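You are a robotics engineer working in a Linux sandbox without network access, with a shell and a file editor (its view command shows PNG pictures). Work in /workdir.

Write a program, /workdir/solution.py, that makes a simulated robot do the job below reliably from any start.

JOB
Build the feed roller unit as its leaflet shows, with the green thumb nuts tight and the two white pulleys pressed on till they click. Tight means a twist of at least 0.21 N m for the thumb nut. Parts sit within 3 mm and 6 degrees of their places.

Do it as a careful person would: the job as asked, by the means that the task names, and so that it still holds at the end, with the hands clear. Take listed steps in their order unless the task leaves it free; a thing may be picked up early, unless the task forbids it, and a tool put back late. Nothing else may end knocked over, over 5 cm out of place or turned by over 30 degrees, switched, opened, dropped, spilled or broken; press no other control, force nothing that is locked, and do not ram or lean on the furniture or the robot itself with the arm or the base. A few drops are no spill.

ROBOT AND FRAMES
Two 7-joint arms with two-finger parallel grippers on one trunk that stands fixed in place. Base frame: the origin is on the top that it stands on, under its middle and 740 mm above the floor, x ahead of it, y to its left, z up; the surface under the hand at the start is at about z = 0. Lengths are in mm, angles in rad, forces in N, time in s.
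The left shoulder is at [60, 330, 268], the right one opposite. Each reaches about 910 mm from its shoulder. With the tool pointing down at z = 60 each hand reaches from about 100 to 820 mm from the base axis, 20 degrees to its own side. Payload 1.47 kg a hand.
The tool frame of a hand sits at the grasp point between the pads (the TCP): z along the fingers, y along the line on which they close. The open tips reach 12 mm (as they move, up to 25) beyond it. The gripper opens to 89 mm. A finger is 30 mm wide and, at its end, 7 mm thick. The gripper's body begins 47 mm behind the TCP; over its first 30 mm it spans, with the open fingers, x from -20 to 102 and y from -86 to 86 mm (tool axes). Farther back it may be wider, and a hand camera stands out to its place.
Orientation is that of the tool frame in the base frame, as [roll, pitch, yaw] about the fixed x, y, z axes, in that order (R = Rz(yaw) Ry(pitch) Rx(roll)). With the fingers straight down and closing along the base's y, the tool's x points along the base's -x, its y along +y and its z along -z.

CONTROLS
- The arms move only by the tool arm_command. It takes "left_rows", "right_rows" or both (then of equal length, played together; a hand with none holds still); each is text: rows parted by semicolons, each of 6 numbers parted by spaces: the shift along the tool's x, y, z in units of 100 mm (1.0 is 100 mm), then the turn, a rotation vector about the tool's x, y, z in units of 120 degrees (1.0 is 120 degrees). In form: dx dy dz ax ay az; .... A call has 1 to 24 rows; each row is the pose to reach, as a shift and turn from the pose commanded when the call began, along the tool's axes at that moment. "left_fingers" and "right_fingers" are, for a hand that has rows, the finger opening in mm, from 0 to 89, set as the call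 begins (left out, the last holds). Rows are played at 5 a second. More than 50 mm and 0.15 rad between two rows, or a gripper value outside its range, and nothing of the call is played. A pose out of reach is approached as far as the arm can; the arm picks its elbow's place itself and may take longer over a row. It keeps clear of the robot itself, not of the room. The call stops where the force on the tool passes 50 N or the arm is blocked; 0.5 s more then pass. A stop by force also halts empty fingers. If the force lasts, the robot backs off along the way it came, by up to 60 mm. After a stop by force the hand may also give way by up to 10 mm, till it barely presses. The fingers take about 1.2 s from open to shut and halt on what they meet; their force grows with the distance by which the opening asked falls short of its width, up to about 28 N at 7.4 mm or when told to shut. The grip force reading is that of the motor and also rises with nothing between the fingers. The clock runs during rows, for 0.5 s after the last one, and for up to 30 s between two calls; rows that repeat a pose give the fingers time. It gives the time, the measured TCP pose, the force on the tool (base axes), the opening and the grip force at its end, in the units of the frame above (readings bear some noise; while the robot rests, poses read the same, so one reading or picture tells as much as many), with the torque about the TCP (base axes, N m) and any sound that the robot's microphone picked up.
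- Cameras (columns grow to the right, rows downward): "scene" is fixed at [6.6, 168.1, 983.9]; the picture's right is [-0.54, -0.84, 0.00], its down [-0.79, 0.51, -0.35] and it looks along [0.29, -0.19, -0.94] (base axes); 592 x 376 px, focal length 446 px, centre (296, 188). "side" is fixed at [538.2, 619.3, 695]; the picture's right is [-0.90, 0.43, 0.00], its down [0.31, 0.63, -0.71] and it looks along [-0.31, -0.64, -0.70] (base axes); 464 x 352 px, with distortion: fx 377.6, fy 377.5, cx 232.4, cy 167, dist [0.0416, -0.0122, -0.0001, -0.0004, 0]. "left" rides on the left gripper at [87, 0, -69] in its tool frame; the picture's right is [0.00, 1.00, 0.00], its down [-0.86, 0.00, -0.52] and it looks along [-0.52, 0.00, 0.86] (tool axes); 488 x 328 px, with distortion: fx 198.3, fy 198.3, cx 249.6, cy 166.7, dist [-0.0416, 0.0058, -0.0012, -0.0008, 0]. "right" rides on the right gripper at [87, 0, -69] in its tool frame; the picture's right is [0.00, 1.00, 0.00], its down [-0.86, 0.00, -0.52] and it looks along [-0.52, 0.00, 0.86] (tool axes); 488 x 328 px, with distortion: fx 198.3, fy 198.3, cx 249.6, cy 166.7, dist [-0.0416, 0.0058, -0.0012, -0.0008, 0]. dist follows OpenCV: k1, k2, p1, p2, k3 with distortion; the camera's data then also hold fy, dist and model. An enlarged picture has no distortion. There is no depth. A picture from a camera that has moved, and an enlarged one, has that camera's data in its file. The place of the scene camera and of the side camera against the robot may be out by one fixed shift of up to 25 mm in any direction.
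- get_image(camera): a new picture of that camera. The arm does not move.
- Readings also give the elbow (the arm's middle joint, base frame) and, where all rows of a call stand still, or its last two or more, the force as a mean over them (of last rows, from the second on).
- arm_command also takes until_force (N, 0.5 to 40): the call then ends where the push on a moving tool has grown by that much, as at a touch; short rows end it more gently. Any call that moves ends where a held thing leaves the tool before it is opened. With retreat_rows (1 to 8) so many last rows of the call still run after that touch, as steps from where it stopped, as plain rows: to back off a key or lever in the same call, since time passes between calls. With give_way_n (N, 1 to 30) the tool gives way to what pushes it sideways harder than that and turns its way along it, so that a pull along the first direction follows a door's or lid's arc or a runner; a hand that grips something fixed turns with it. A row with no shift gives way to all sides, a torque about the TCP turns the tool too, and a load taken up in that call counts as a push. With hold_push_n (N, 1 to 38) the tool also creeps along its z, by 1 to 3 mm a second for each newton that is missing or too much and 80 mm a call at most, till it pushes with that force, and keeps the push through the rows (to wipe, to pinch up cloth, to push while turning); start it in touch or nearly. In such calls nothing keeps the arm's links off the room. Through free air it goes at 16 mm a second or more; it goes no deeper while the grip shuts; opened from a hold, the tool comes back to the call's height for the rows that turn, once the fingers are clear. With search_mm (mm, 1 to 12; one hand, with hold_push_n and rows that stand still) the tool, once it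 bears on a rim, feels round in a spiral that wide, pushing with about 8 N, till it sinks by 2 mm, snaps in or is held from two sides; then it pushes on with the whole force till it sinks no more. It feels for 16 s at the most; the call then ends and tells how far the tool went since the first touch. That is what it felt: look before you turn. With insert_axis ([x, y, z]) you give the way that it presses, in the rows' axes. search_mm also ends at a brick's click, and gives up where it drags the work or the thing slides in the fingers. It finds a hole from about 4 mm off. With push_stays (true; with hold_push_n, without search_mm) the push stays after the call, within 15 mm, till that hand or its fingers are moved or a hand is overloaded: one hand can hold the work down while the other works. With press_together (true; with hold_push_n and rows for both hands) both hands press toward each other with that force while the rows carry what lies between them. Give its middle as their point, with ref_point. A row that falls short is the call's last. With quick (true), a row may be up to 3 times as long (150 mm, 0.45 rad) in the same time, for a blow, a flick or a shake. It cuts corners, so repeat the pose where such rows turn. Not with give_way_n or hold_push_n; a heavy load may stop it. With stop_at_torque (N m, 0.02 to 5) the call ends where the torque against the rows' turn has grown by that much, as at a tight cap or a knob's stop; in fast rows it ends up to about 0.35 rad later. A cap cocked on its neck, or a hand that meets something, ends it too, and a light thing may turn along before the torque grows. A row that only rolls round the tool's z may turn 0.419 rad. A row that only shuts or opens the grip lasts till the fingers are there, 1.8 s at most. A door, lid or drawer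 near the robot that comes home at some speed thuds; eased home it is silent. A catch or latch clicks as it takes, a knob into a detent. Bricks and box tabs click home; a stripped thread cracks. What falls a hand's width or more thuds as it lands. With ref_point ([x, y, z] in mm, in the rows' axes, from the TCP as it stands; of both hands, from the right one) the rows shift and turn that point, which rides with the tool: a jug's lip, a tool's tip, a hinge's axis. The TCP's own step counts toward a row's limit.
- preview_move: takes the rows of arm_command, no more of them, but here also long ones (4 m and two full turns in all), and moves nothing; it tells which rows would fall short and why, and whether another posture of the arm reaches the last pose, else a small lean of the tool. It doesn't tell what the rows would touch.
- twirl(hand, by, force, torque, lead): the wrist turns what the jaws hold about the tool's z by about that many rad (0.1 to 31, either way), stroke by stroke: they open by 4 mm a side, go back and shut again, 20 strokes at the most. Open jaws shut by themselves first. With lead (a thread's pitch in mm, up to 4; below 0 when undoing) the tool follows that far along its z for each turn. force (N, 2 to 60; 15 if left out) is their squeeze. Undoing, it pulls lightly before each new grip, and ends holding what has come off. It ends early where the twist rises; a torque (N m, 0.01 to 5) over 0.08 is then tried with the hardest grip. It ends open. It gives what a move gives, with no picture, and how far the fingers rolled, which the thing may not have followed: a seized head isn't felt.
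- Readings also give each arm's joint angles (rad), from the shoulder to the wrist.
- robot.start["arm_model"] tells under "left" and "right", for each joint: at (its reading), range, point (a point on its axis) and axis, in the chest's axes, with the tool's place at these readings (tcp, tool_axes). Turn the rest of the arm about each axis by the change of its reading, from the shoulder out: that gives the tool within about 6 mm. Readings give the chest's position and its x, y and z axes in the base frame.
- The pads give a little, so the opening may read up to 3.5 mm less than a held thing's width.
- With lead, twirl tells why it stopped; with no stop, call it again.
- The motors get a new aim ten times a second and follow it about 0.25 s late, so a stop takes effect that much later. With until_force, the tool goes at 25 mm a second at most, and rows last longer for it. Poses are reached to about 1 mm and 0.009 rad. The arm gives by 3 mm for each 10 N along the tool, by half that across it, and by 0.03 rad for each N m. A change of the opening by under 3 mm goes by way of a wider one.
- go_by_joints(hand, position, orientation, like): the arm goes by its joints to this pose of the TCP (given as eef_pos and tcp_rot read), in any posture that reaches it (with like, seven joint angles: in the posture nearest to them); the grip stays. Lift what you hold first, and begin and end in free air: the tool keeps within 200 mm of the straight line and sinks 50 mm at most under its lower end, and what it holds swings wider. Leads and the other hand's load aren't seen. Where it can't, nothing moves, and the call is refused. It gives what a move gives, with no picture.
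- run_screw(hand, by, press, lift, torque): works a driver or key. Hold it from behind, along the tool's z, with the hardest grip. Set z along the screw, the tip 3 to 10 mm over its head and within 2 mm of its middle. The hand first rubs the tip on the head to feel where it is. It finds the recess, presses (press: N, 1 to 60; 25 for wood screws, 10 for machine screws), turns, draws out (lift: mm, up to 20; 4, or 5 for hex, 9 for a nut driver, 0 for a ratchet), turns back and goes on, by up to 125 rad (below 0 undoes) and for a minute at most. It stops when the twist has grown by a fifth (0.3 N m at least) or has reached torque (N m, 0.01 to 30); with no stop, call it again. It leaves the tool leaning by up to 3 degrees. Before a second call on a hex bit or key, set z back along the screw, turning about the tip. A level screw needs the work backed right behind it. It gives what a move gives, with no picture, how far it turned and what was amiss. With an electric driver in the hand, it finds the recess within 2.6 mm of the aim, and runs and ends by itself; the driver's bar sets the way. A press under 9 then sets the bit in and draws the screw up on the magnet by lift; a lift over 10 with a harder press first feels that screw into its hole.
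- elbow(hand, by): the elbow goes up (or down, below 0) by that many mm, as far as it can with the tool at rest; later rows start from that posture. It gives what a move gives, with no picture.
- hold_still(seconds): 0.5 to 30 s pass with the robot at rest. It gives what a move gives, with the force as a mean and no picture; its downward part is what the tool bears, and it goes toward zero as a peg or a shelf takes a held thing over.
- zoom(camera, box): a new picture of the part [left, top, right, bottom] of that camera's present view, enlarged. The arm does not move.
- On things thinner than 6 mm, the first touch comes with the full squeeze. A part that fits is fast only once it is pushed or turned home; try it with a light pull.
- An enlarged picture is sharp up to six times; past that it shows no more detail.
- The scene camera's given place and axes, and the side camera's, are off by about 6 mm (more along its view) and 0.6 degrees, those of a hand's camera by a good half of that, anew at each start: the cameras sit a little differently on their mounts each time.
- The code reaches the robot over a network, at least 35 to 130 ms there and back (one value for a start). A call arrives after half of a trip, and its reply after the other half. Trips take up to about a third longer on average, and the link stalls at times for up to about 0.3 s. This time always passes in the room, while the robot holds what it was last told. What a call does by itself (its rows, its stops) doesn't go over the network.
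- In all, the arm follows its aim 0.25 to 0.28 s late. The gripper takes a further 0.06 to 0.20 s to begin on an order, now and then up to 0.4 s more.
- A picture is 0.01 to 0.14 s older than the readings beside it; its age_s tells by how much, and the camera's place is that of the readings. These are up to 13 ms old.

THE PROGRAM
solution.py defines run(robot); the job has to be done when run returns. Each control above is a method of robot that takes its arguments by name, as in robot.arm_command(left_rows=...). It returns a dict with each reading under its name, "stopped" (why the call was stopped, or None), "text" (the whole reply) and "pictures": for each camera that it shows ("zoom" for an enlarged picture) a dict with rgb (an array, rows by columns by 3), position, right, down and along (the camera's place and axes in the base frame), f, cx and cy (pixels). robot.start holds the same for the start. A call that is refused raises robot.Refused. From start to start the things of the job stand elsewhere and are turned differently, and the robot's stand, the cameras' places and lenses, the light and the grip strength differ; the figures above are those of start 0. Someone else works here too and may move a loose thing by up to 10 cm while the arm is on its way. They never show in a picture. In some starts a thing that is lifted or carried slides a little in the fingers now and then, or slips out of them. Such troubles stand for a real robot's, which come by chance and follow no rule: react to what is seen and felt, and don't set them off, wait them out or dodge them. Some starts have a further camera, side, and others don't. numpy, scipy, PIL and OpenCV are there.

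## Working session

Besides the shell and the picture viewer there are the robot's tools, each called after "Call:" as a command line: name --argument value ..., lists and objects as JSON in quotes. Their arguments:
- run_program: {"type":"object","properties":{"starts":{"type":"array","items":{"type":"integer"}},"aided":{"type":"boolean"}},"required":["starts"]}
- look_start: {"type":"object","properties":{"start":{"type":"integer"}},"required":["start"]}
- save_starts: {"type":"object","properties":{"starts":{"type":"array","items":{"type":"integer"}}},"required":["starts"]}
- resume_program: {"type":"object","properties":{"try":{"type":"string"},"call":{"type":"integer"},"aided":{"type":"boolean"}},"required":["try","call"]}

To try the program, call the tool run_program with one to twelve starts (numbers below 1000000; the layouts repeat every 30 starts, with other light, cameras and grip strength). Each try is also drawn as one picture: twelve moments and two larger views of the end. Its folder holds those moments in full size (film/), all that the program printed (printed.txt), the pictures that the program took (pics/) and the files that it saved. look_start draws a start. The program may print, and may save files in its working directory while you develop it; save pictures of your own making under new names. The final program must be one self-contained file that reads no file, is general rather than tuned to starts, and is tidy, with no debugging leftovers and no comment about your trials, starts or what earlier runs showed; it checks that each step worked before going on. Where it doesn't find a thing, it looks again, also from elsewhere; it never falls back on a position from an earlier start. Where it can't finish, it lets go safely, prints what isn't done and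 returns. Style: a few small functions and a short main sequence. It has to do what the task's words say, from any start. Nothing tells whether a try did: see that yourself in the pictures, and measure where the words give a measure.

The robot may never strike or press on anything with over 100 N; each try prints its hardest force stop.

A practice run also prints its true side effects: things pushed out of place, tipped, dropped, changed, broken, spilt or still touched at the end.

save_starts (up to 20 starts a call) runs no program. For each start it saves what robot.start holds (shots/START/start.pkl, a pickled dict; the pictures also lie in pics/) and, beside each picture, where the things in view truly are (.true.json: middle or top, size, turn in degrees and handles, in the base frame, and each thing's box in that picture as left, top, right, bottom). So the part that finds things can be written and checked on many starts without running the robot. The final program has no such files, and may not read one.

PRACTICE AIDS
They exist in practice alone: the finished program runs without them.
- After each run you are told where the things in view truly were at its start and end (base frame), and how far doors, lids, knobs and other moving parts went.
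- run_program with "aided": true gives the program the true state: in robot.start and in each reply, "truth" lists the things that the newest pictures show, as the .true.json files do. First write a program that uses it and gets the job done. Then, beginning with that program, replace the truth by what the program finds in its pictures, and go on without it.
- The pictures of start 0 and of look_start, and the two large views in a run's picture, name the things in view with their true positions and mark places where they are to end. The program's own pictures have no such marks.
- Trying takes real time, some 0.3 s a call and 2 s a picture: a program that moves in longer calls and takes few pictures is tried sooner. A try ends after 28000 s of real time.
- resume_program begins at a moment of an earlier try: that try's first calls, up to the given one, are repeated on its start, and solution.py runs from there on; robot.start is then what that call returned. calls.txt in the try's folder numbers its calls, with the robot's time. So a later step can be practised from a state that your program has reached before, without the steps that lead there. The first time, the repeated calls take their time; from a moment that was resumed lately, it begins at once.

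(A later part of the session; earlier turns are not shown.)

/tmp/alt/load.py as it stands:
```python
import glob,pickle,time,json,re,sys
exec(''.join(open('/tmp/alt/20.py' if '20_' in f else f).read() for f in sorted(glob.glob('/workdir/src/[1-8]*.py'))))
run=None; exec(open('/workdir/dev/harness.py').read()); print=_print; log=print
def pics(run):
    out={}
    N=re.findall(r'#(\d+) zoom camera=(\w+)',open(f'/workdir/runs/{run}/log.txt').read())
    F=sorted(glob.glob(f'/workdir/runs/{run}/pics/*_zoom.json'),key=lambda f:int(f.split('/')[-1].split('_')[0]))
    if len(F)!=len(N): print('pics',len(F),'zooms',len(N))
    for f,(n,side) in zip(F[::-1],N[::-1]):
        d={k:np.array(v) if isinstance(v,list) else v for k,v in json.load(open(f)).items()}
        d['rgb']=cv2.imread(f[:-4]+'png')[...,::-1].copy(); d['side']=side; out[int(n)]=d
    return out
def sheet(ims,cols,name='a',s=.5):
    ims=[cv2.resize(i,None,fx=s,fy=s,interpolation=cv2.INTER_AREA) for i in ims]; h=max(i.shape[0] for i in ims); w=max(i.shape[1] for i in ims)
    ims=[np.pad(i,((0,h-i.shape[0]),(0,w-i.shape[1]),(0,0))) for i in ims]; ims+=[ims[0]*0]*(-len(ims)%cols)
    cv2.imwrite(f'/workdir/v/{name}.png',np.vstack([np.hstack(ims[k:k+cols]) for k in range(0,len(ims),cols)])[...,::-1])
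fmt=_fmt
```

```bash
cd /workdir; cat src/60_work* src/70_main*; cat dev/harness.py
```

```text
# ---------------------------------------------------------------- handling

PROBES = np.vstack([circle(radius, 0, count)[:, :3] for radius, count in ((0, 2), (1.2, 5), (0, 1), (2.4, 9))])

# A part is stood up by stages: the tilt at which it is put down, and the pitches of the grips that get it there.
STAGES = [(0, range(0, 61, 10)), (90, range(75, 151, 15)), (180, (150, 165, 180))]


class Fitter:
    """Takes parts from the bench and fits them to the unit."""

    def __init__(self, bench):
        self.bench, self.failed, self.origin = bench, [], None

    def doubt(self, grip):
        """How much the grips that have failed speak against this one."""
        return sum(1 + 2 * np.exp(-np.sum((tool.axis - grip.tool.axis) ** 2) / 0.06)
                   + 3 * np.exp(-np.sum(turn_between(tool.R, grip.tool.R) ** 2) / 0.25)
                   for arm, tool in self.failed if arm is grip.arm and apart(tool.p, grip.tool.p) < 40)

    def grips(self, part, pitches):
        """The ways to take the part that are still worth a try, the best first."""
        options = grips(part, self.bench.ready_arms(), self.bench.blocks(part), pitches)
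        options = [grip._replace(cost=grip.cost + doubt + 0.5 * (grip.arm is not self.bench.active))
                   for grip in options for doubt in [self.doubt(grip)] if doubt < 5.5]
        return sorted(options, key=lambda grip: grip.cost)

    def direct_grip(self, part, step, x, pitches):
        """The best grip with which the part can go straight to its seat, if there is one."""
        shape, options, found = part.shape, [], {}
        rise = part.pose.axis[2]
        if (abs(rise) if shape.reversible else rise) < 0.995 and not (shape.long or shape is TOP):
            return None
        for grip in self.grips(part, pitches):
            key = (grip.arm, *grip.held.p, grip.pitch)
            if key not in found and len(found) < 12:
                seats = alike(shape, seat_on(grip.arm.base, step, x))
                found[key] = easiest(grip.arm, deliveries(shape, grip.held, seats, self.bench.blocks(part), leeway(step)))
                options += [grip._replace(cost=grip.cost + cost) for cost, _ in found[key][:1]]
        return min(options, key=lambda grip: grip.cost, default=None)

    def free_spots(self, part):
        """Level, roomy places on the bench within easy reach, the best first."""
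        spots = self.bench.base.p * Y + grid(np.arange(140.0, 480, 20), np.arange(-320.0, 321, 20), [0.0])
        level, room = np.zeros(len(spots)), np.full(len(spots), 70.0)
        for block in self.bench.blocks(part):
            beside = block.offsets(spots)[0]
            if block.top < PAD.length + 1:
                inner = block._replace(half=np.subtract(block.half, 30)).offsets(spots)[0] <= 0
                level, beside = np.where(inner, block.top, level), np.where(inner, 70, 2 * beside)
            room = np.minimum(room, beside - min(block.top + 100 * block.slope, 150) / 4)
        reach = np.min([np.abs(apart(spots, arm.shoulder) - 400) for arm in self.bench.ready_arms()], axis=0)
        cost = (70 - room) / 10 + reach / 150 + apart(spots, self.bench.base.p) / 400
        fits = [Fit(part.shape, Pose(spot + Z * z, np.eye(3)), -c) for spot, z, c, r in zip(spots, level, cost, room) if r > 25]
        return [fit.pose.p for fit in distinct(fits, 70)]

    def neighbours(self, part, within):
        """The other small loose parts that come so near to the part, the nearest first."""
        gaps = [(part.shape.block(part.pose).offsets(other.pose.p)[0] - other.shape.width / 2, other)
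                for other in without(self.bench.loose, part) if other.shape not in (TOP, SHAFT)]
        return [other for gap, other in sorted(gaps, key=lambda pair: pair[0]) if gap < within]

    def make_way(self, parts):
        """Moves one of the parts, or else one that is in their way, to where it is easy to take."""
        movable = [part for part in parts if part.shape is not TOP]
        if not any(map(self.restage, movable + [other for part in parts for other in self.neighbours(part, 40)])):
            self.bench.loose = [part for part in self.bench.loose if part.shape is not parts[0].shape]
            self.failed = []
            raise Trouble(f"there is no way to take the {parts[0].shape.name}")

    def berths(self, part, tilt):
        """Poses at that tilt on the free spots, each with a cost that includes taking the part up again."""
        shape, berths = part.shape, []
        for rank, spot in enumerate(self.free_spots(part)[:5]):
            for azimuth in np.arange(0, 360, 20) * DEG:
                R = leaning(azimuth, tilt * DEG)
                seat = Pose(spot + Z * shape.depth(R), R)
                if azimuth == 0 or tilt == 90:
                    onward = grips(Fit(shape, seat, 1.0), self.bench.ready_arms(), self.bench.blocks(part),
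                                   {tilt / 1.5, -tilt / 1.5})
                berths += [(rank / 2 + grip.cost, seat) for grip in onward[:1]]
        return berths

    def restagings(self, part, tilt, pitches):
        """Ways to put the part down at that tilt: the cost, the grip and the part's new pose."""
        kinds, options, blocks = {}, [], self.bench.blocks(part)
        for grip in self.grips(part, {sign * pitch for pitch in pitches for sign in (-1, 1)}):
            kinds.setdefault((grip.arm, *grip.held.p, grip.pitch), grip)
        for (onward, berth), grip in product(self.berths(part, tilt) if kinds else (), list(kinds.values())[:9]):
            seat = berth @ Pose(0 * X, spin(Z * np.pi * (grip.pitch > 0)))
            if grip.arm.strain(seat @ grip.held.inverse()) < np.inf:
                ways = easiest(grip.arm, deliveries(part.shape, grip.held, [seat], blocks, 13))
                options += [(grip.cost + cost + onward, grip, seat) for cost, _ in ways]
        return options

    def restage(self, part):
        """Stands the part on a free spot, or brings it a stage nearer to that; tells whether there was a way."""
        for tilt, pitches in STAGES[1:2] if part.shape is SHAFT else STAGES:
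            options = self.restagings(part, tilt, pitches)
            if options:
                _, grip, seat = min(options, key=lambda option: option[0])
                self.take(part, grip)
                if not self.set_down(grip.arm, [seat]):
                    raise Trouble(f"the {part.shape.name} cannot be put down as planned")
                self.bench.search(self.origin)
                return True
        return False

    def clasp(self, part, grip):
        """Looks at the part once more from just above, and shuts the fingers on it."""
        arm, shape, tool = grip.arm, part.shape, grip.tool
        up = unit(Z - tool.R[2, 1] * tool.R[:, 1])
        self.failed.append((arm, tool))
        arm.signs = ""
        if not self.bench.travel(arm, tool.moved(up * (85 if shape is SHAFT else 50))):
            raise Trouble(f"the {arm.side} arm cannot get over the {shape.name}")
        arm.grip(shape.width + SPARE)
        view = arm.look(part.pose.p, size_of(shape))
        seen = scan([view], shape, [part.pose], grid(spread(4, 0.5), spread(4, 0.5), [0.0]))[0].pose
        seen = refine([view], shape, seen, (2, 2, 0, 0, 0, 0))
        self.bench.loose, self.origin = without(self.bench.loose, part), part
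        if seen.score < 0.35:
            raise Trouble(f"the {shape.name} is not where it was")
        tool = tool.moved(seen.pose.p - part.pose.p)
        if arm.move(tool.moved(up * 20), 12, until_force=6):
            arm.move(tool, 5, until_force=6)
        if np.linalg.norm(arm.pose.p - tool.p) > 3.5:
            raise Trouble(f"the fingers cannot get down to the {shape.name}")
        held = Pose(arm.pose.inverse().carry(tool.carry(grip.held.p)) * (1, 0, 1), grip.held.R)
        arm.grip(0)
        if not shape.width - 4.5 < arm.width < shape.width + 2.5:
            raise Trouble(f"the {shape.name} is not in the fingers")
        arm.load = Load(shape, held)
        self.failed.pop()

    def take(self, part, grip):
        self.clasp(part, grip)
        grip.arm.shift(Z * 25, 8)

    def in_hand(self, arm):
        """Measures where the load now sits in the fingers: it may have shifted across them or slid along them."""
        shape, pose, axes = arm.load.shape, arm.pose @ arm.load.held, arm.pose.R
        view = arm.look(pose.p, size_of(shape) + 10)
        fit = refine([view], shape, pose, (2, 0.5, 0, 0.003, 0.02, 0.003), axes)
        if fit.score < 0.5 or np.linalg.norm(fit.pose.p - pose.p) > 2.5:
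            pivot = Pose(arm.pose.carry(Z * 20), axes)
            turned = [pivot @ Pose(0 * X, spin(Y * turn)) @ pivot.inverse() @ pose for turn in spread(0.5, 0.04)]
            slid = best(refine([view], shape, rough.pose, (*give, 0.003, 0.04, 0.003), axes)
                        for way, give in ((0, (2, 0.5, 0)), (2, (0.1, 0.5, 2)))
                        for rough in scan([view], shape, turned, np.outer(spread(10, 0.5), axes[:, way]))[:4])
            fit = slid if slid.score > fit.score + 0.08 else fit
        if fit.score > 0.4:
            arm.load = Load(shape, arm.pose.inverse() @ fit.pose)

    def bring(self, arm, seats, over, most_drop):
        """Carries the load to so far over one of the like seats; gives the tool pose that seats it, if it got there."""
        (shape, held), place = arm.load, seats[0].p
        for _, tool in easiest(arm, deliveries(shape, held, seats, self.bench.blocks(), most_drop))[:5]:
            if self.bench.travel(arm, tool.moved(Z * (place[2] + over - (tool @ held).p[2]))):
                self.in_hand(arm)
                return Pose(place, (tool @ held).R) @ arm.load.held.inverse()
        return None

    def enter(self, arm, tool, mouth):
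        """Lowers the load into a mouth that lies so far over the tool pose, probing all round; tells whether it is in."""
        level, depth = tool.p[2] + mouth, 3.2 if arm.load.shape is NUT else 5.5
        for offset in PROBES:
            touch = Pose(tool.p * LEVEL + offset + Z * level, tool.R)
            if not arm.move(touch.moved(Z * 8), 20, until_force=8):
                break
            arm.move(touch.moved(-Z * (depth + 3.5)), 3, until_force=5, give_way_n=1.5)
            if arm.pose.p[2] < level - depth:
                return True
            level = arm.pose.p[2]
        return False

    def slide(self, arm, height):
        """Guides the load down its shaft or hole till the tool is at that height or it goes no farther."""
        for _ in range(4):
            before = arm.pose.p[2]
            if before < height + 2.5:
                return
            arm.shift(Z * (height - 1 - arm.aim.p[2]), 4, until_force=7, give_way_n=1.5)

    def tighten(self, arm, lowest):
        """Runs the nut down till the twist rises; the tool keeps level with it."""
        arm.load = None
        for _ in range(6):
            if arm.twirl(by=31, force=15, torque=0.28, lead=1.25)["stopped"] or arm.pose.p[2] < lowest - 3:
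                return
            if arm.pose.p[2] > lowest + 4:
                arm.shift(Z * (lowest + 3 - arm.aim.p[2]))

    def let_go(self, arm):
        arm.load = None
        if arm.width < 60:
            arm.grip(arm.width + SPARE + 1)
        arm.shift(Z * 30, 10)

    def drive_home(self, arm, step, x):
        """Screws, presses or slides the engaged load to its seat and lets go."""
        seated = arm.pose.moved(Z * (seat_on(arm.base, step, x).p - (arm.pose @ arm.load.held).p))
        if step.shape is NUT:
            self.tighten(arm, seated.p[2])
        elif step.shape is PULLEY:
            arm.shift(Z * (seated.p[2] - 12 - arm.aim.p[2]), 2, until_force=30)
        else:
            self.slide(arm, release(step.shape, seated, self.bench.blocks(), leeway(step))[1].p[2])
        self.let_go(arm)

    def choose(self, step, x):
        """The part and the grip for a step; None if something had to be moved first."""
        shape, options = step.shape, []
        for _ in range(2):
            parts = [part for part in self.bench.loose if part.shape is shape]
            if parts:
                break
            self.bench.search(None)
        parts = [part for part in self.bench.loose if part.shape is shape]
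        if not parts:
            raise Stuck(f"no {shape.name} is to be found")
        for pitches in ([0], (-70, *range(-60, 61, 15), 70))[:1 + (shape.long or shape is TOP)]:
            options = options or [(grip.cost - part.pose.p[2] / 10, part, grip) for part in parts
                                  for grip in [self.direct_grip(part, step, x, pitches)] if grip]
        if not options or shape is TOP and self.neighbours(parts[0], 2):
            return self.make_way(sorted(parts, key=lambda part: -part.pose.axis[2]))
        return min(options, key=lambda option: option[0])[1:]

    def engage(self, arm, step, x):
        """Brings the load to its place and starts it there."""
        over = entry(step) + UNIT_TOP + 20 - step.mouth
        for _ in range(4):
            tool = self.bring(arm, alike(step.shape, seat_on(arm.base, step, x)), over, leeway(step))
            if tool is None:
                raise Trouble(f"the {arm.side} arm cannot bring the {step.shape.name} to its place")
            if self.enter(arm, tool, entry(step)):
                return
            self.bench.inspect(arm, step, x)
        raise Trouble(f"the {step.shape.name} does not go in")

    def redo(self, part, step, x):
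        """Takes hold of a part that is on the unit but not home, by the nearer arm, and drives it on."""
        options = self.grips(part, [0])
        if options:
            grip = min(options, key=lambda grip: apart(grip.arm.shoulder, part.pose.p) / 50 + grip.cost)
            try:
                self.clasp(part, grip)
                self.drive_home(grip.arm, step, x)
            except Trouble as trouble:
                print(trouble)
                self.let_go(grip.arm)

    def secure(self, step, x):
        """Sees that the part is on the unit, and works on it till it is home and fast."""
        for _ in range(5):
            arm = self.bench.active
            part = self.bench.inspect(arm, step, x)
            if not part:
                raise Trouble(f"the {step.shape.name} is not on the unit")
            if FAST.get(step.shape, "") in arm.signs and part.pose.p[2] < seat_on(arm.base, step, x).p[2] + 2.5:
                return
            self.redo(part, step, x)
        raise Stuck(f"the {step.shape.name} does not go home")

    def fit(self, step, x):
        """One try at taking a part to its seat; tells whether it is home."""
        choice = self.choose(step, x)
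        if not choice:
            return False
        self.take(*choice)
        arm = choice[1].arm
        try:
            self.engage(arm, step, x)
            self.drive_home(arm, step, x)
        except Slip as slip:
            print(slip)
            self.let_go(arm)
        self.secure(step, x)
        return True

    def set_down(self, arm, seats):
        """Puts the load on the bench, or a standing shaft into its socket; tells whether the arm got there."""
        shape, tool = arm.load.shape, self.bring(arm, seats, 35, 13)
        if tool is None:
            return False
        if shape is SHAFT and seats[0].axis[2] > 0.99:
            self.enter(arm, tool, 15)
        self.origin = Fit(shape, tool @ arm.load.held, 1.0)
        arm.move(release(shape, tool, self.bench.blocks(), 13)[1].moved(-2 * Z), 3, until_force=3)
        self.let_go(arm)
        return True

    def put_back(self, arm):
        """Sets the load down where it came from, else on a free spot, else right under the hand."""
        shape, pose, _ = self.origin
        spots = [spot + Z * shape.depth(pose.R) for spot in self.free_spots(self.origin)[:3]]
        if not any(self.set_down(arm, seats) for seats in [[pose]] + [alike(shape, Pose(spot, pose.R)) for spot in spots]):
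            arm.shift(-Z * arm.aim.p[2], 5, until_force=3)
            self.let_go(arm)

    def free_hand(self):
        arm = self.bench.active
        if arm and arm.load:
            self.put_back(arm)
        elif arm and arm.pose.p[2] < 200:
            self.let_go(arm)

    def install(self, step, x):
        """Tries till the part is home; after any trouble it frees the hand and looks for what has gone astray."""
        astray, self.failed = False, []
        for _ in range(16):
            try:
                if astray:
                    self.free_hand()
                    self.bench.search(self.origin)
                if self.fit(step, x):
                    return self.bench.done.append((step, x))
                astray = False
            except Trouble as trouble:
                print(trouble)
                astray = True
        raise Stuck(f"the {step.shape.name} could not be fitted")

    def withdraw(self):
        """Lets go of any load on the bench and takes the hands clear."""
        with suppress(Trouble):
            self.free_hand()
        with suppress(Trouble):
            self.bench.park(self.bench.active or self.bench.arms[0])


def run(robot):
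    bench = Bench(robot)
    fitter = Fitter(bench)
    try:
        bench.take_stock()
        for step, x in ORDER:
            fitter.install(step, x)
    except Stuck as reason:
        print(f"Given up: {reason}. Not fitted:", ", ".join(step.shape.name for step, _ in ORDER[len(bench.done):]))
    fitter.withdraw()

# ======================= development harness (not part of the final program)
import pickle as _pk, time as _tm, traceback as _tb
np.set_printoptions(precision=2, suppress=True, linewidth=220)
_log = None; CAP = 4000
def log(*a):
    print(*a, file=_log, flush=True)
class _Proxy:
    def __init__(s, robot):
        s._r = robot; s.start = robot.start; s.Refused = robot.Refused; s.n = 0; s.t0 = _tm.time(); s.clock = robot.start['clock']
    def __getattr__(s, name):
        f = getattr(s._r, name)
        def call(**k):
            s.n += 1
            if _tm.time() - s.t0 > CAP: raise RuntimeError('time cap')
            a = {q: (v if not q.endswith('_rows') else '%d:%s' % (v.count(';') + 1, np.array(v.split(';')[-1].split(), float) * [100, 100, 100, 120, 120, 120])) for q, v in k.items() if q != 'like'}
            a = {q: (np.array(v) if isinstance(v, list) else round(v, 2) if isinstance(v, float) else v) for q, v in a.items()}
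            head = '  #%d %s %s' % (s.n, name, ' '.join('%s=%s' % kv for kv in a.items()))
            try: r = f(**k)
            except s._r.Refused as e:
                log(head, 'REFUSED', str(e)[:200]); raise
            side = k.get('hand') or ('left' if 'left_rows' in k else 'right')
            if side + '_eef_pos' in r and name != 'preview_move':
                s.clock = r.get('clock', s.clock)
                extra = {q: v for q, v in r.items() if q not in s.start and q not in ('truth','stops so far') and 'joints allow' not in q and 'mean force' not in q}
                log(head, '->', 't%.0f' % s.clock, 'p', r[side + '_eef_pos'], 'F', r[side + '_force'], 'T', r[side + '_wrist_torque'], 'w', r[side + '_grip_width'], r[side + '_finger_force'], (r['stopped'] or '').replace('the force on the tool','F').replace(' (left hand)','').replace(' (right hand)','')[:110], extra or '')
            elif name == 'preview_move': log(head, '->', r['text'][:200].replace('\n', ' '))
            else: log(head)
            return r
        return call
def draw(view, items, name=None):
    im = np.ascontiguousarray(cv2.resize(view.rgb, None, fx=2, fy=2, interpolation=cv2.INTER_CUBIC))
    for shape, pose in items:
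        for u, v in view.project(view.trace(shape, pose)[0]):
            if abs(u) < 1e4 and abs(v) < 1e4: cv2.circle(im, (int(round((2 * u + .5) * 8)), int(round((2 * v + .5) * 8))), 10, (255, 0, 255), -1, cv2.LINE_AA, 3)
    if name: cv2.imwrite(name + '.jpg', im[..., ::-1])
    return im
def _fmt(x):
    if isinstance(x, Fit): return 'None' if x.shape is None else '%s %s t%.0f/%.0f s%.2f' % (x.shape.name.split()[-1], x.pose.p.round(1), tilt_of(x.pose.axis) / DEG, bearing(x.pose.axis) / DEG, x.score)
    if isinstance(x, Grip): return 'grip %.1f %s pitch %d tool %s tilt %.0f yaw %.0f held %s' % (x.cost, x.arm.side, x.pitch, x.tool.p.round(1), tilt_of(-x.tool.axis) / DEG, bearing(x.tool.R[:, 0]) / DEG, x.held.p.round(1))
    if isinstance(x, Pose): return '%s ax%s' % (x.p.round(1), (x.axis / DEG).round(1))
    if isinstance(x, Step): return x.shape.name
    if isinstance(x, (Round, Plate)): return x.name
    if isinstance(x, Arm): return x.side
    if isinstance(x, (float, np.floating)): return '%.2f' % x
    if isinstance(x, list): return '[%s]' % ' | '.join(_fmt(y) for y in x[:30] if not isinstance(y, View))
    return str(x)[:60]
def _wrap(cls, name, pre=False):
    f = getattr(cls, name)
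    def g(self, *a, **k):
        if pre: log('>>', name, *map(_fmt, a))
        t = _tm.process_time()
        try: r = f(self, *a, **k)
        except Trouble as e:
            log('!!', name, e); raise
        log('==', name, *([] if pre else map(_fmt, a)), '->', _fmt(r), 'cpu%.0f' % (_tm.process_time() - t), '#%d' % ROBOT.n); return r
    setattr(cls, name, g)
_refine = refine; _LAST = []
def refine(views, shape, pose, *a, **k):
    f = _refine(views, shape, pose, *a, **k); _LAST.append((views, f)); del _LAST[:-400]; return f
def _snap(cls, name, pick):
    f = getattr(cls, name)
    def g(self, *a, **k):
        del _LAST[:]
        try: return f(self, *a, **k)
        finally:
            if _LAST:
                views, fit = pick(_LAST); log('   fits', name, _fmt(fit) if name != 'in_hand' else _fmt([_LAST[0][1], fit]))
                cv2.imwrite('%04d_%s.jpg' % (ROBOT.n, name), cv2.resize(np.hstack([draw(v, [(fit.shape, fit.pose)])[:, 160:816] for v in views]), None, fx=.6, fy=.6, interpolation=cv2.INTER_AREA)[..., ::-1])
    setattr(cls, name, g)
def _state(b):
    return dict(fixtures=[tuple(x) for x in b.fixtures], base=tuple(b.base), active=b.active and b.active.side, ndone=len(b.done), loose=[(f.shape.name, tuple(f.pose), f.score) for f in b.loose],
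                arms=[(a.error, a.grey, a.base and tuple(a.base), tuple(a.mount), {k: a.lens[k] for k in ('f', 'cx', 'cy', 'dist')}) for a in b.arms], aims=[tuple(a.aim) for a in b.arms])
def restore(robot, st):
    robot.start = dict(robot.start); robot.start['pictures'] = {k: dict(a[4], position=[0, 0, 0], right=X, down=Y, along=Z) for k, a in zip(('left', 'right'), st['arms'])}
    b = Bench(robot); shapes = {s.name: s for s in KIT}
    for k, (arm, a) in enumerate(zip(b.arms, st['arms'])):
        arm.error, arm.grey, arm.base, arm.mount = a[0], a[1], a[2] and Pose(*a[2]), Pose(*a[3])
        if 'aims' in st and np.linalg.norm(st['aims'][k][0] - arm.pose.p) < 7: arm.aim = Pose(*st['aims'][k])
    b.fixtures = [Block(*x) for x in st['fixtures']]; b.base = Pose(*st['base']); b.active = {a.side: a for a in b.arms}.get(st['active'])
    b.loose = [Fit(shapes[n], Pose(*p), s) for n, p, s in st['loose']]; b.done = ORDER[:st['ndone'] if 'ndone' in st else len(st['fitted'])]
    b.tiles = [View(dict(rgb=cv2.imdecode(np.frombuffer(j, np.uint8), 1), f=f, cx=c[0] + .5, cy=c[1] + .5, position=e, right=A[:, 0], down=A[:, 1], along=A[:, 2]), 500, np.zeros(6), g) for j, f, c, e, A, g in st.get('tiles', ())]
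    if 'fitted' in st: b.fixtures = [x for x in b.fixtures if x.top != STUD_TOP and tuple(x.half)[:2] != (90, 40)]
    return b
BENCH = []
def _hooks():
    bi = Bench.__init__
    Bench.__init__ = lambda self, r: (bi(self, r), BENCH.append(self))[0]
    for n in ('clasp', 'in_hand'): _snap(Fitter, n, lambda L: max(L, key=lambda x: x[1].score))
    _snap(Bench, 'inspect', lambda L: L[-1])
    _snap(Bench, 'examine', lambda L: max([x for x in L if x[0] is L[-1][0]], key=lambda x: x[1].score))
    for n in ('examine', 'hints_in'): _wrap(Bench, n)
    for n in ('search', 'calibrate'): _wrap(Bench, n, True)
    for n in ('direct_grip', 'enter'): _wrap(Fitter, n)
    for n in ('clasp', 'restage', 'fit', 'put_back', 'redo'): _wrap(Fitter, n, True)
    f = Fitter.fit
    def g(self, *a):
        if not self.bench.done: _pk.dump([(cv2.imencode('.jpg', v.rgb, [1, 92])[1].tobytes(), v.f, v.centre, v.eye, v.axes, v.grey) for v in self.bench.tiles], open('tiles.pkl', 'wb'))
        _pk.dump(_state(self.bench), open('state%04d.pkl' % ROBOT.n, 'wb')); return f(self, *a)
    Fitter.fit = g
    tr = Bench.track
    def tk(self, arm, views):
        n = len(_LAST); r = tr(self, arm, views); log('   base', _fmt(_LAST[-1][1]), 'shift %.1f' % r); return r
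    Bench.track = tk
    ins = Bench.inspect
    def ik(self, arm, step, x):
        r = ins(self, arm, step, x)
        if r: log('HEIGHT', step.shape.name, r.pose.p - seat_on(arm.base, step, x).p)
        return r
    Bench.inspect = ik
    h = Fitter.in_hand
    def k(self, arm):
        old = arm.load.held; h(self, arm); new = arm.load.held
        log('   held', old.p, '->', new.p - old.p, turn_between(old.R, new.R) / DEG)
    Fitter.in_hand = k
_print = print; _SAID = Counter()
def print(*a, **k):
    if 'file' in k: return _print(*a, **k)
    t = ' '.join(map(str, a)); _SAID[t] += 1
    if _log: _print('SAID', t, file=_log)
    if _SAID[t] == 1: _print(t[:110])
_run = run
def run(robot):
    global _log, ROBOT
    _log = open('log.txt', 'w'); ROBOT = _Proxy(robot); t = _tm.time(); _hooks()
    try:
        if '_STATE' in globals():
            import base64; ROBOT.n = _CALL; experiment(ROBOT, restore(ROBOT, _pk.loads(base64.b64decode(_STATE))))
        else: _run(ROBOT)
    except Exception:
        log(_tb.format_exc()); print(_tb.format_exc().strip().split('\n')[-1][:200])
    print('done', len(BENCH[-1].done) if BENCH else 0, 'calls', ROBOT.n, 'clock', ROBOT.clock, 'real %.0f' % (_tm.time() - t), 'cpu %.0f' % _tm.process_time())
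```

View /workdir/v/a.png

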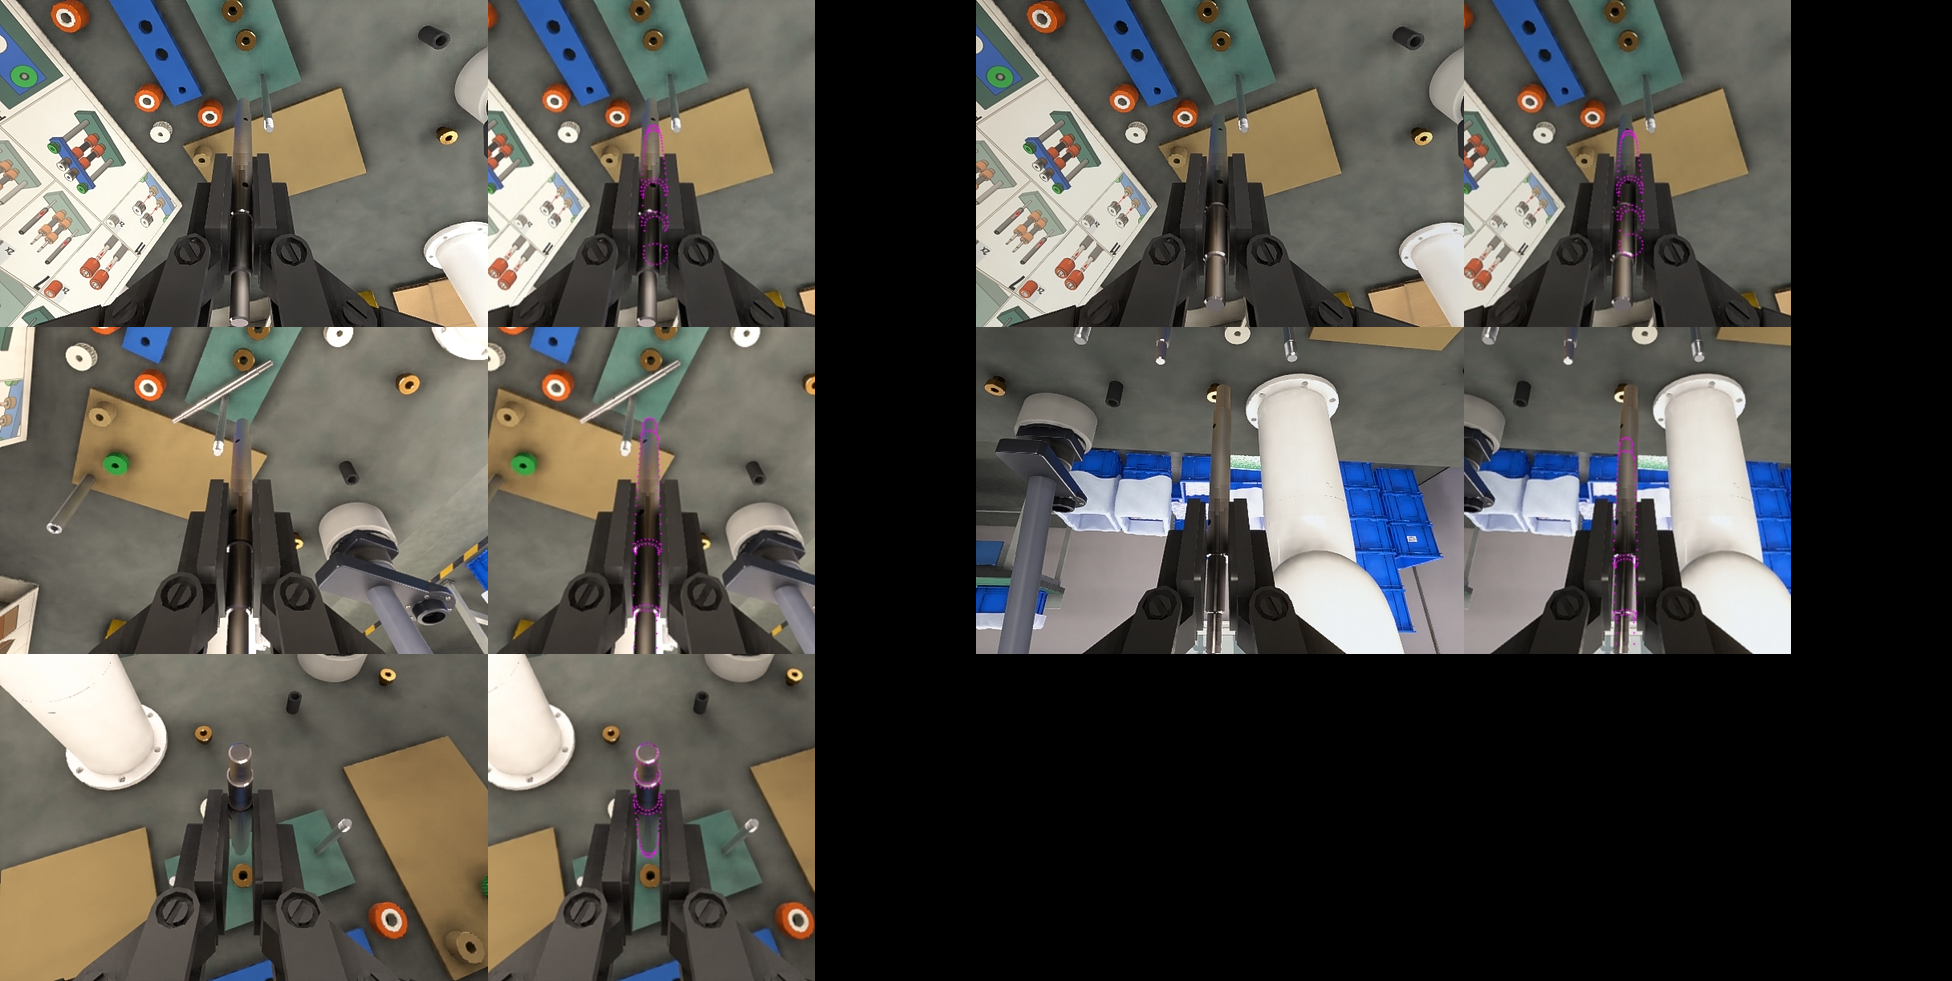

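```bash
cd /workdir; ls runs | tail -30; d=$(ls -d runs/025_start32); grep -n -v "^  #" $d/log.txt | sed -n '/>> fit roller shaft/,$p' | cut -c1-230 | head -90
```

```text
021_start12
021_start13
021_start14
021_start25
021_start3
021_start4
021_start5
021_start6
021_start8
021_start9
022_start11
023_start16
023_start17
023_start18
023_start19
023_start20
023_start26
024_start11
025_start32
025_start37
025_start40
025_start41
025_start42
025_start44
025_start45
025_start46
025_start47
025_start52
025_start54
025_start55
415:>> fit roller shaft 17.00
416:== direct_grip shaft [383.2 -48.2  73.3] t0/-67 s0.59 roller shaft 17.00 [0] -> grip 0.6 left pitch 0 tool [383.3 -48.3 105.5] tilt 0 yaw -72 held [ 0.   0.  32.2] cpu0 #308
417:== direct_grip shaft [ 381.1 -331.6   74.8] t0/56 s0.68 roller shaft 17.00 [0] -> grip 1.2 right pitch 0 tool [ 381.1 -331.6  107. ] tilt 0 yaw 60 held [ 0.   0.  32.2] cpu0 #308
418:>> clasp shaft [383.2 -48.2  73.3] t0/-67 s0.59 grip 0.6 left pitch 0 tool [383.3 -48.3 105.5] tilt 0 yaw -72 held [ 0.   0.  32.2]
426:   fits clasp shaft [383.3 -48.   73.3] t0/-67 s0.69
427:== clasp -> None cpu0 #315
433:   fits in_hand [shaft [ 263.6 -172.6  221.8] t0/-108 s0.43 | shaft [ 263.  -174.8  222.2] t20/-114 s0.49]
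434:   held [ 1.    0.   31.71] -> [-0.39  0.17 -0.  ] [-0.   -0.56 -0.  ]
469:== enter left [ 263.5 -172.5  103.7] ax[ -0.2  -0.5 -57.3] 17.00 -> False cpu0 #354
480:   base plate [ 263.2 -190.4    7. ] t0/0 s0.64 shift 0.2
488:   base plate [ 263.  -190.3    7. ] t0/0 s0.64 shift 0.1
497:   base plate [ 263.1 -190.3    7. ] t0/0 s0.65 shift 0.1
498:   fits inspect shaft [ 262.9 -174.    82.4] t0/-78 s0.21
502:   fits in_hand [shaft [ 262.7 -173.9  223.3] t0/-118 s0.31 | shaft [ 262.3 -174.6  224. ] t23/-114 s0.49]
503:   held [ 0.61  0.17 31.71] -> [ 1.46  0.06 -0.69] [  0.02 -22.87   0.  ]
520:== enter left [ 268.9 -160.4   99.6] ax[ -9.3 -20.8 -52.6] 17.00 -> True cpu0 #398
530:   base plate [ 263.  -190.3    7. ] t0/0 s0.68 shift 0.0
537:   base plate [ 263.  -190.3    7. ] t0/0 s0.69 shift 0.0
544:   base plate [ 263.  -190.3    7. ] t0/0 s0.68 shift 0.0
545:   fits inspect shaft [ 263.  -173.4   82.1] t0/-103 s0.21
546:!! fit the roller shaft is not on the unit
547:SAID the roller shaft is not on the unit
548:>> search shaft [383.2 -48.2  73.3] t0/-67 s0.59
559:   fits examine shaft [387.  -57.4  74.4] t0/-30 s0.29
560:== examine shaft [383.2 -48.2  73.3] t0/-67 s0.59 -> None cpu2 #429
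566:== hints_in <<run_path>.View object at 0x7f8189e760a0> -> [shaft [ 270.6 -176.6   69. ] t0/0 s0.27 | shaft [ 274.6 -131.1   69. ] t0/0 s0.38 | shaft [ 290.6 -122.8   69. ] t0/0 s0.21 | shaft [314.8 -83.9  69. ] t0/0 s0.18 | sh
575:   fits examine shaft [ 260.7 -123.5   61.9] t0/25 s0.44
576:== examine shaft [ 274.6 -131.1   69. ] t0/0 s0.38 -> None cpu2 #442
581:== hints_in <<run_path>.View object at 0x7f8189e75860> -> [] cpu0 #446
585:== hints_in <<run_path>.View object at 0x7f8189e76200> -> [shaft [262.7 -58.6  69. ] t0/0 s0.25 | shaft [ 252.1 -131.5   69. ] t0/0 s0.17 | shaft [ 212.4 -139.5   69. ] t0/0 s0.35 | shaft [ 269.6 -135.4   12. ] t90/-124 s0.26 
594:   fits examine shaft [ 222.5 -163.8   59.7] t0/-139 s0.28
595:== examine shaft [ 212.4 -139.5   69. ] t0/0 s0.35 -> None cpu2 #457
598:== hints_in <<run_path>.View object at 0x7f8189e75f40> -> [shaft [ 260.7 -206.8   69. ] t0/0 s0.27] cpu0 #459
602:== hints_in <<run_path>.View object at 0x7f8189e76150> -> [] cpu0 #462
606:== hints_in <<run_path>.View object at 0x7f8189e75ff0> -> [shaft [ 275.9 -209.7   69. ] t0/0 s0.19 | shaft [ 264.6 -126.2   12. ] t90/57 s0.25] cpu1 #465
610:== hints_in <<run_path>.View object at 0x7f8189e74b50> -> [] cpu1 #468
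613:== hints_in <<run_path>.View object at 0x7f8189e74730> -> [shaft [ 78.4 204.3  69. ] t0/0 s0.24 | shaft [122.6 127.9  69. ] t0/0 s0.26] cpu1 #470
617:== hints_in <<run_path>.View object at 0x7f8189e75a70> -> [] cpu1 #473
620:== hints_in <<run_path>.View object at 0x7f8189e75b20> -> [] cpu1 #475
623:== hints_in <<run_path>.View object at 0x7f8189e75c80> -> [] cpu0 #477
626:== hints_in <<run_path>.View object at 0x7f8189e75d30> -> [] cpu1 #479
639:   fits examine shaft [ 268.8 -128.3   21.1] t90/57 s0.60
640:== examine shaft [ 276.1 -124.6   12. ] t90/57 s0.27 -> shaft [ 268.8 -128.3   21.1] t90/57 s0.58 cpu21 #491
641:== search -> None cpu42 #491
642:>> fit roller shaft 17.00
643:== direct_grip shaft [ 381.1 -331.6   74.8] t0/56 s0.68 roller shaft 17.00 [0] -> grip 0.7 right pitch 0 tool [ 381.1 -331.6  107. ] tilt 0 yaw 60 held [ 0.   0.  32.2] cpu0 #491
644:== direct_grip shaft [ 268.8 -128.3   21.1] t90/57 s0.58 roller shaft 17.00 [0] -> None cpu0 #491
645:>> clasp shaft [ 381.1 -331.6   74.8] t0/56 s0.68 grip 0.7 right pitch 0 tool [ 381.1 -331.6  107. ] tilt 0 yaw 60 held [ 0.   0.  32.2]
654:   fits clasp shaft [ 380.8 -331.8   74.8] t0/56 s0.72
655:== clasp -> None cpu0 #499
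661:   fits in_hand [shaft [ 260.9 -172.   223.4] t0/41 s0.55 | shaft [ 260.9 -172.   223.4] t0/41 s0.55]
662:   held [ 0.02 -0.   32.09] -> [-0.85  0.31  0.  ] [-0.05  0.02  0.  ]
665:== enter right [ 261.7 -173.3  105. ] ax[  0.    0.  -57.3] 17.00 -> True cpu0 #506
676:   base plate [ 261.1 -189.7    7.9] t0/0 s0.63 shift 0.1
677:   fits inspect shaft [ 261.5 -173.1   72.7] t0/-163 s0.66
678:HEIGHT roller shaft [ 0.37 -0.42 -0.22]
679:== fit -> True cpu2 #516
680:>> fit roller shaft -17.00
681:== direct_grip shaft [ 268.8 -128.3   21.1] t90/57 s0.58 roller shaft -17.00 [0] -> None cpu0 #516
682:== direct_grip shaft [ 268.8 -128.3   21.1] t90/57 s0.58 roller shaft -17.00 (-70, -60, -45, -30, -15, 0, 15, 30, 45, 60, 70) -> grip 10.0 left pitch 30 tool [289.6 -96.1  42.6] tilt 60 yaw -123 held [ 0.5  0.  43.9] cpu1 #516
683:>> clasp shaft [ 268.8 -128.3   21.1] t90/57 s0.58 grip 10.0 left pitch 30 tool [289.6 -96.1  42.6] tilt 60 yaw -123 held [ 0.5  0.  43.9]
694:   fits clasp shaft [ 271.6 -129.    21.1] t90/57 s0.65
695:== clasp -> None cpu0 #526
703:   fits in_hand [shaft [ 264.3 -208.2  222. ] t0/-57 s0.35 | shaft [ 258.7 -209.3  228.3] t27/6 s0.45]
704:   held [ 0.33 -0.   44.08] -> [-6.72  0.46 -2.57] [  0.02 -27.3   -0.  ]
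707:== enter left [ 271.2 -205.9  113.2] ax[ -2.7  -0.3 -57.2] 17.00 -> True cpu0 #535
717:   base plate [ 262.9 -190.3    7. ] t0/0 s0.69 shift 0.0
726:   base plate [ 262.9 -190.3    7. ] t0/0 s0.69 shift 0.0
733:   base plate [ 262.9 -190.2    7. ] t0/0 s0.70 shift 0.1
734:   fits inspect shaft [ 263.9 -207.4   83.7] t0/110 s0.22
735:!! fit the roller shaft is not on the unit
736:SAID the roller shaft is not on the unit
737:>> search shaft [ 268.8 -128.3   21.1] t90/57 s0.58
752:   fits examine shaft [ 265.9 -122.5   66. ] t0/-90 s0.46
753:== examine shaft [ 268.8 -128.3   21.1] t90/57 s0.58 -> None cpu22 #572
759:== hints_in <<run_path>.View object at 0x7f8189e76360> -> [shaft [ 310.9 -203.5   69. ] t0/0 s0.30 | shaft [ 283.6 -214.3   69. ] t0/0 s0.26 | shaft [ 217.2 -231.2   12. ] t90/177 s0.23] cpu1 #577
768:   fits examine shaft [ 306.3 -212.8   88.1] t0/-168 s0.27
769:== examine shaft [ 310.9 -203.5   69. ] t0/0 s0.30 -> None cpu2 #585
772:== hints_in <<run_path>.View object at 0x7f8189e74b50> -> [shaft [ 193.9 -191.7   69. ] t0/0 s0.15 | shaft [ 241.6 -183.7   69. ] t0/0 s0.15 | shaft [ 262.8 -174.    69. ] t0/0 s0.37 | shaft [ 226.  -232.3   12. ] t90/-4 s0.28
775:== hints_in <<run_path>.View object at 0x7f8189e75ff0> -> [shaft [ 267.6 -179.4   69. ] t0/0 s0.16 | shaft [ 280.7 -232.9   69. ] t0/0 s0.32 | shaft [ 241.6 -240.7   69. ] t0/0 s0.15 | shaft [ 214.4 -248.8   69. ] t0/0 s0.18 |
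784:   fits examine shaft [ 260.5 -255.2   74.6] t1/-40 s0.45
785:== examine shaft [ 280.7 -232.9   69. ] t0/0 s0.32 -> shaft [ 260.5 -255.2   74.6] t1/-40 s0.45 cpu2 #597
786:== search -> None cpu30 #597
787:>> fit roller shaft -17.00
788:== direct_grip shaft [ 260.5 -255.2   74.6] t1/-40 s0.45 roller shaft -17.00 [0] -> grip 4.0 left pitch 0 tool [ 260.8 -255.5  108.7] tilt 1 yaw -12 held [ 0.   0.  34.2] cpu1 #597
789:>> clasp shaft [ 260.5 -255.2   74.6] t1/-40 s0.45 grip 4.0 left pitch 0 tool [ 260.8 -255.5  108.7] tilt 1 yaw -12 held [ 0.   0.  34.2]
799:   fits clasp shaft [ 258.5 -251.2   74.6] t1/-40 s0.40
800:== clasp -> None cpu0 #606
803:SAID the roller shaft slipped out of the fingers
812:   base plate [ 264.3 -207.4    7. ] t0/0 s0.65 shift 17.3
```

```bash
cd /workdir; cat dev/st.py dev/ed.py dev/load.py dev/sum.sh rb.sh xb.sh; ls dev
```

```text
from load import *
class R0:
    def __init__(s): s.start=pickle.load(open('/workdir/shots/0/start.pkl','rb'))
def state(f):
    if not f.endswith('.pkl'): f=sorted(glob.glob('/workdir/runs/'+f+'/state*.pkl'))[-1]
    return restore(R0(),pickle.load(open(f,'rb')))
def plan(b,name='a',extra=()):
    y0=b.base.p[1]; S=1.2
    xs,ys=np.meshgrid(np.arange(520,-60,-1/S),np.arange(y0+400,y0-400,-1/S),indexing='ij')
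    P=np.dstack([xs,ys,0*xs]); H=np.zeros(xs.shape)
    for k in b.blocks():
        be,ov=k.offsets(P); H=np.where(be<=0,np.maximum(H,-ov),H)
    im=cv2.applyColorMap((np.sqrt(H.clip(0,160)/160)*255).astype(np.uint8),cv2.COLORMAP_VIRIDIS)
    for f in b.loose: cv2.putText(im,f.shape.name.split()[-1][:3],(int((y0+400-f.pose.p[1])*S)+10,int((520-f.pose.p[0])*S)),0,.4,(255,255,255))
    cv2.imwrite(f'/workdir/v/{name}.png',im); return im
def full(run,f=None):
    st=pickle.load(open(f or sorted(glob.glob(f'/workdir/runs/{run}/state*'))[-1],'rb')); st['tiles']=pickle.load(open(f'/workdir/runs/{run}/tiles.pkl','rb')); return restore(R0(),st)
def viewer(run,b):
    P=pics(run); A={a.side:a for a in b.arms}
    return P,lambda n,d=260: View(P[n],d,A[P[n]['side']].error,A[P[n]['side']].grey)
import re,glob
def sub(f,a,b):
    f=glob.glob('/workdir/src/'+f+'*')[0]; s=open(f).read(); assert s.count(a)>=1,(f,a); open(f,'w').write(s.replace(a,b))
def cut(f,a,b,new):
    f=glob.glob('/workdir/src/'+f+'*')[0]; s=open(f).read(); i=s.index(a); j=s.index(b,i) if b else len(s); open(f,'w').write(s[:i]+new+s[j:])
import glob,pickle,time,json,re,sys
exec(''.join(open(f).read() for f in sorted(glob.glob('/workdir/src/[1-8]*.py'))))
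run=None; exec(open('/workdir/dev/harness.py').read()); print=_print; log=print
def pics(run):
    out={}
    N=re.findall(r'#(\d+) zoom camera=(\w+)',open(f'/workdir/runs/{run}/log.txt').read())
    F=sorted(glob.glob(f'/workdir/runs/{run}/pics/*_zoom.json'),key=lambda f:int(f.split('/')[-1].split('_')[0]))
    if len(F)!=len(N): print('pics',len(F),'zooms',len(N))
    for f,(n,side) in zip(F[::-1],N[::-1]):
        d={k:np.array(v) if isinstance(v,list) else v for k,v in json.load(open(f)).items()}
        d['rgb']=cv2.imread(f[:-4]+'png')[...,::-1].copy(); d['side']=side; out[int(n)]=d
    return out
def sheet(ims,cols,name='a',s=.5):
    ims=[cv2.resize(i,None,fx=s,fy=s,interpolation=cv2.INTER_AREA) for i in ims]; h=max(i.shape[0] for i in ims); w=max(i.shape[1] for i in ims)
    ims=[np.pad(i,((0,h-i.shape[0]),(0,w-i.shape[1]),(0,0))) for i in ims]; ims+=[ims[0]*0]*(-len(ims)%cols)
    cv2.imwrite(f'/workdir/v/{name}.png',np.vstack([np.hstack(ims[k:k+cols]) for k in range(0,len(ims),cols)])[...,::-1])
fmt=_fmt
#!/bin/bash
# dev/sum.sh run_dir [all]: compact account of a try
pat='^(>> (restage|put_back|redo)|== enter.*False|SAID|Traceback|[A-Za-z_.<>]*(Error|Stuck|Trouble))'
[ -n "$2" ] && pat='^(>> (clasp|restage|put_back|redo)|== (enter|examine)|SAID|   (held|base|fits inspect)|HEIGHT|Traceback|[A-Za-z_.<>]*(Error|Stuck|Trouble))'
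awk '/^  #/{n=$1} /^>> fit/{f=1} f||/SAID/{print $0, n}' $1/log.txt | grep -E "$pat" | sed 's/ ax\[[^]]*\]//g; s/  */ /g; s/ cpu[0-9]* #[0-9]*//; s/\[ /[/g; s/ \]/]/g' | cut -c1-170
#!/bin/bash
# resume build: rb.sh runs/017_start2 CALL [experiment.py]   (default experiment: carry on with the job)
cd /workdir; python3 - "$1" "$2" <<'P'
import sys, base64, pickle, os
d, n = sys.argv[1], int(sys.argv[2])
st = pickle.load(open('%s/state%04d.pkl' % (d, n), 'rb'))
if os.path.exists(d + '/tiles.pkl'): st['tiles'] = pickle.load(open(d + '/tiles.pkl', 'rb'))
open('dev/_state.py', 'w').write('_STATE = %r\n_CALL = %d\n' % (base64.b64encode(pickle.dumps(st)).decode(), n))
P
./xb.sh dev/_state.py ${3:-dev/x_on.py}
#!/bin/bash
# experiment build: xb.sh dev/x1.py
cd /workdir; { for f in src/[1-8]* "$@" dev/harness.py; do cat $f; echo; done; } > solution.py; python3 -m py_compile solution.py
_state.py
cal0.npy
data.py
ed.py
exam.py
fit0.py
harness.py
insp.pkl
insp_res.pkl
lib0.py
load.py
mk_insp.py
mk_truth.py
src_v1
st.py
stats.py
sum.sh
t_a.py
t_b.py
t_blob.py
t_c.py
t_cal.py
t_cal2.py
t_crops.py
t_d.py
t_dims.py
t_flat.py
t_g.py
t_hint.py
t_id.py
t_id2.py
t_insp.py
t_insp2.py
t_ly.py
t_mos.py
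t_pad.py
t_pl.py
t_plan.py
t_pole.py
t_reach.py
t_rod.py
t_sight.py
t_x.py
t_y.py
truth.py
x1.py
x2.py
x3.py
x_common.py
x_d1.py
x_drop.py
x_map.py
x_map2.py
x_on.py
x_truth.py
```

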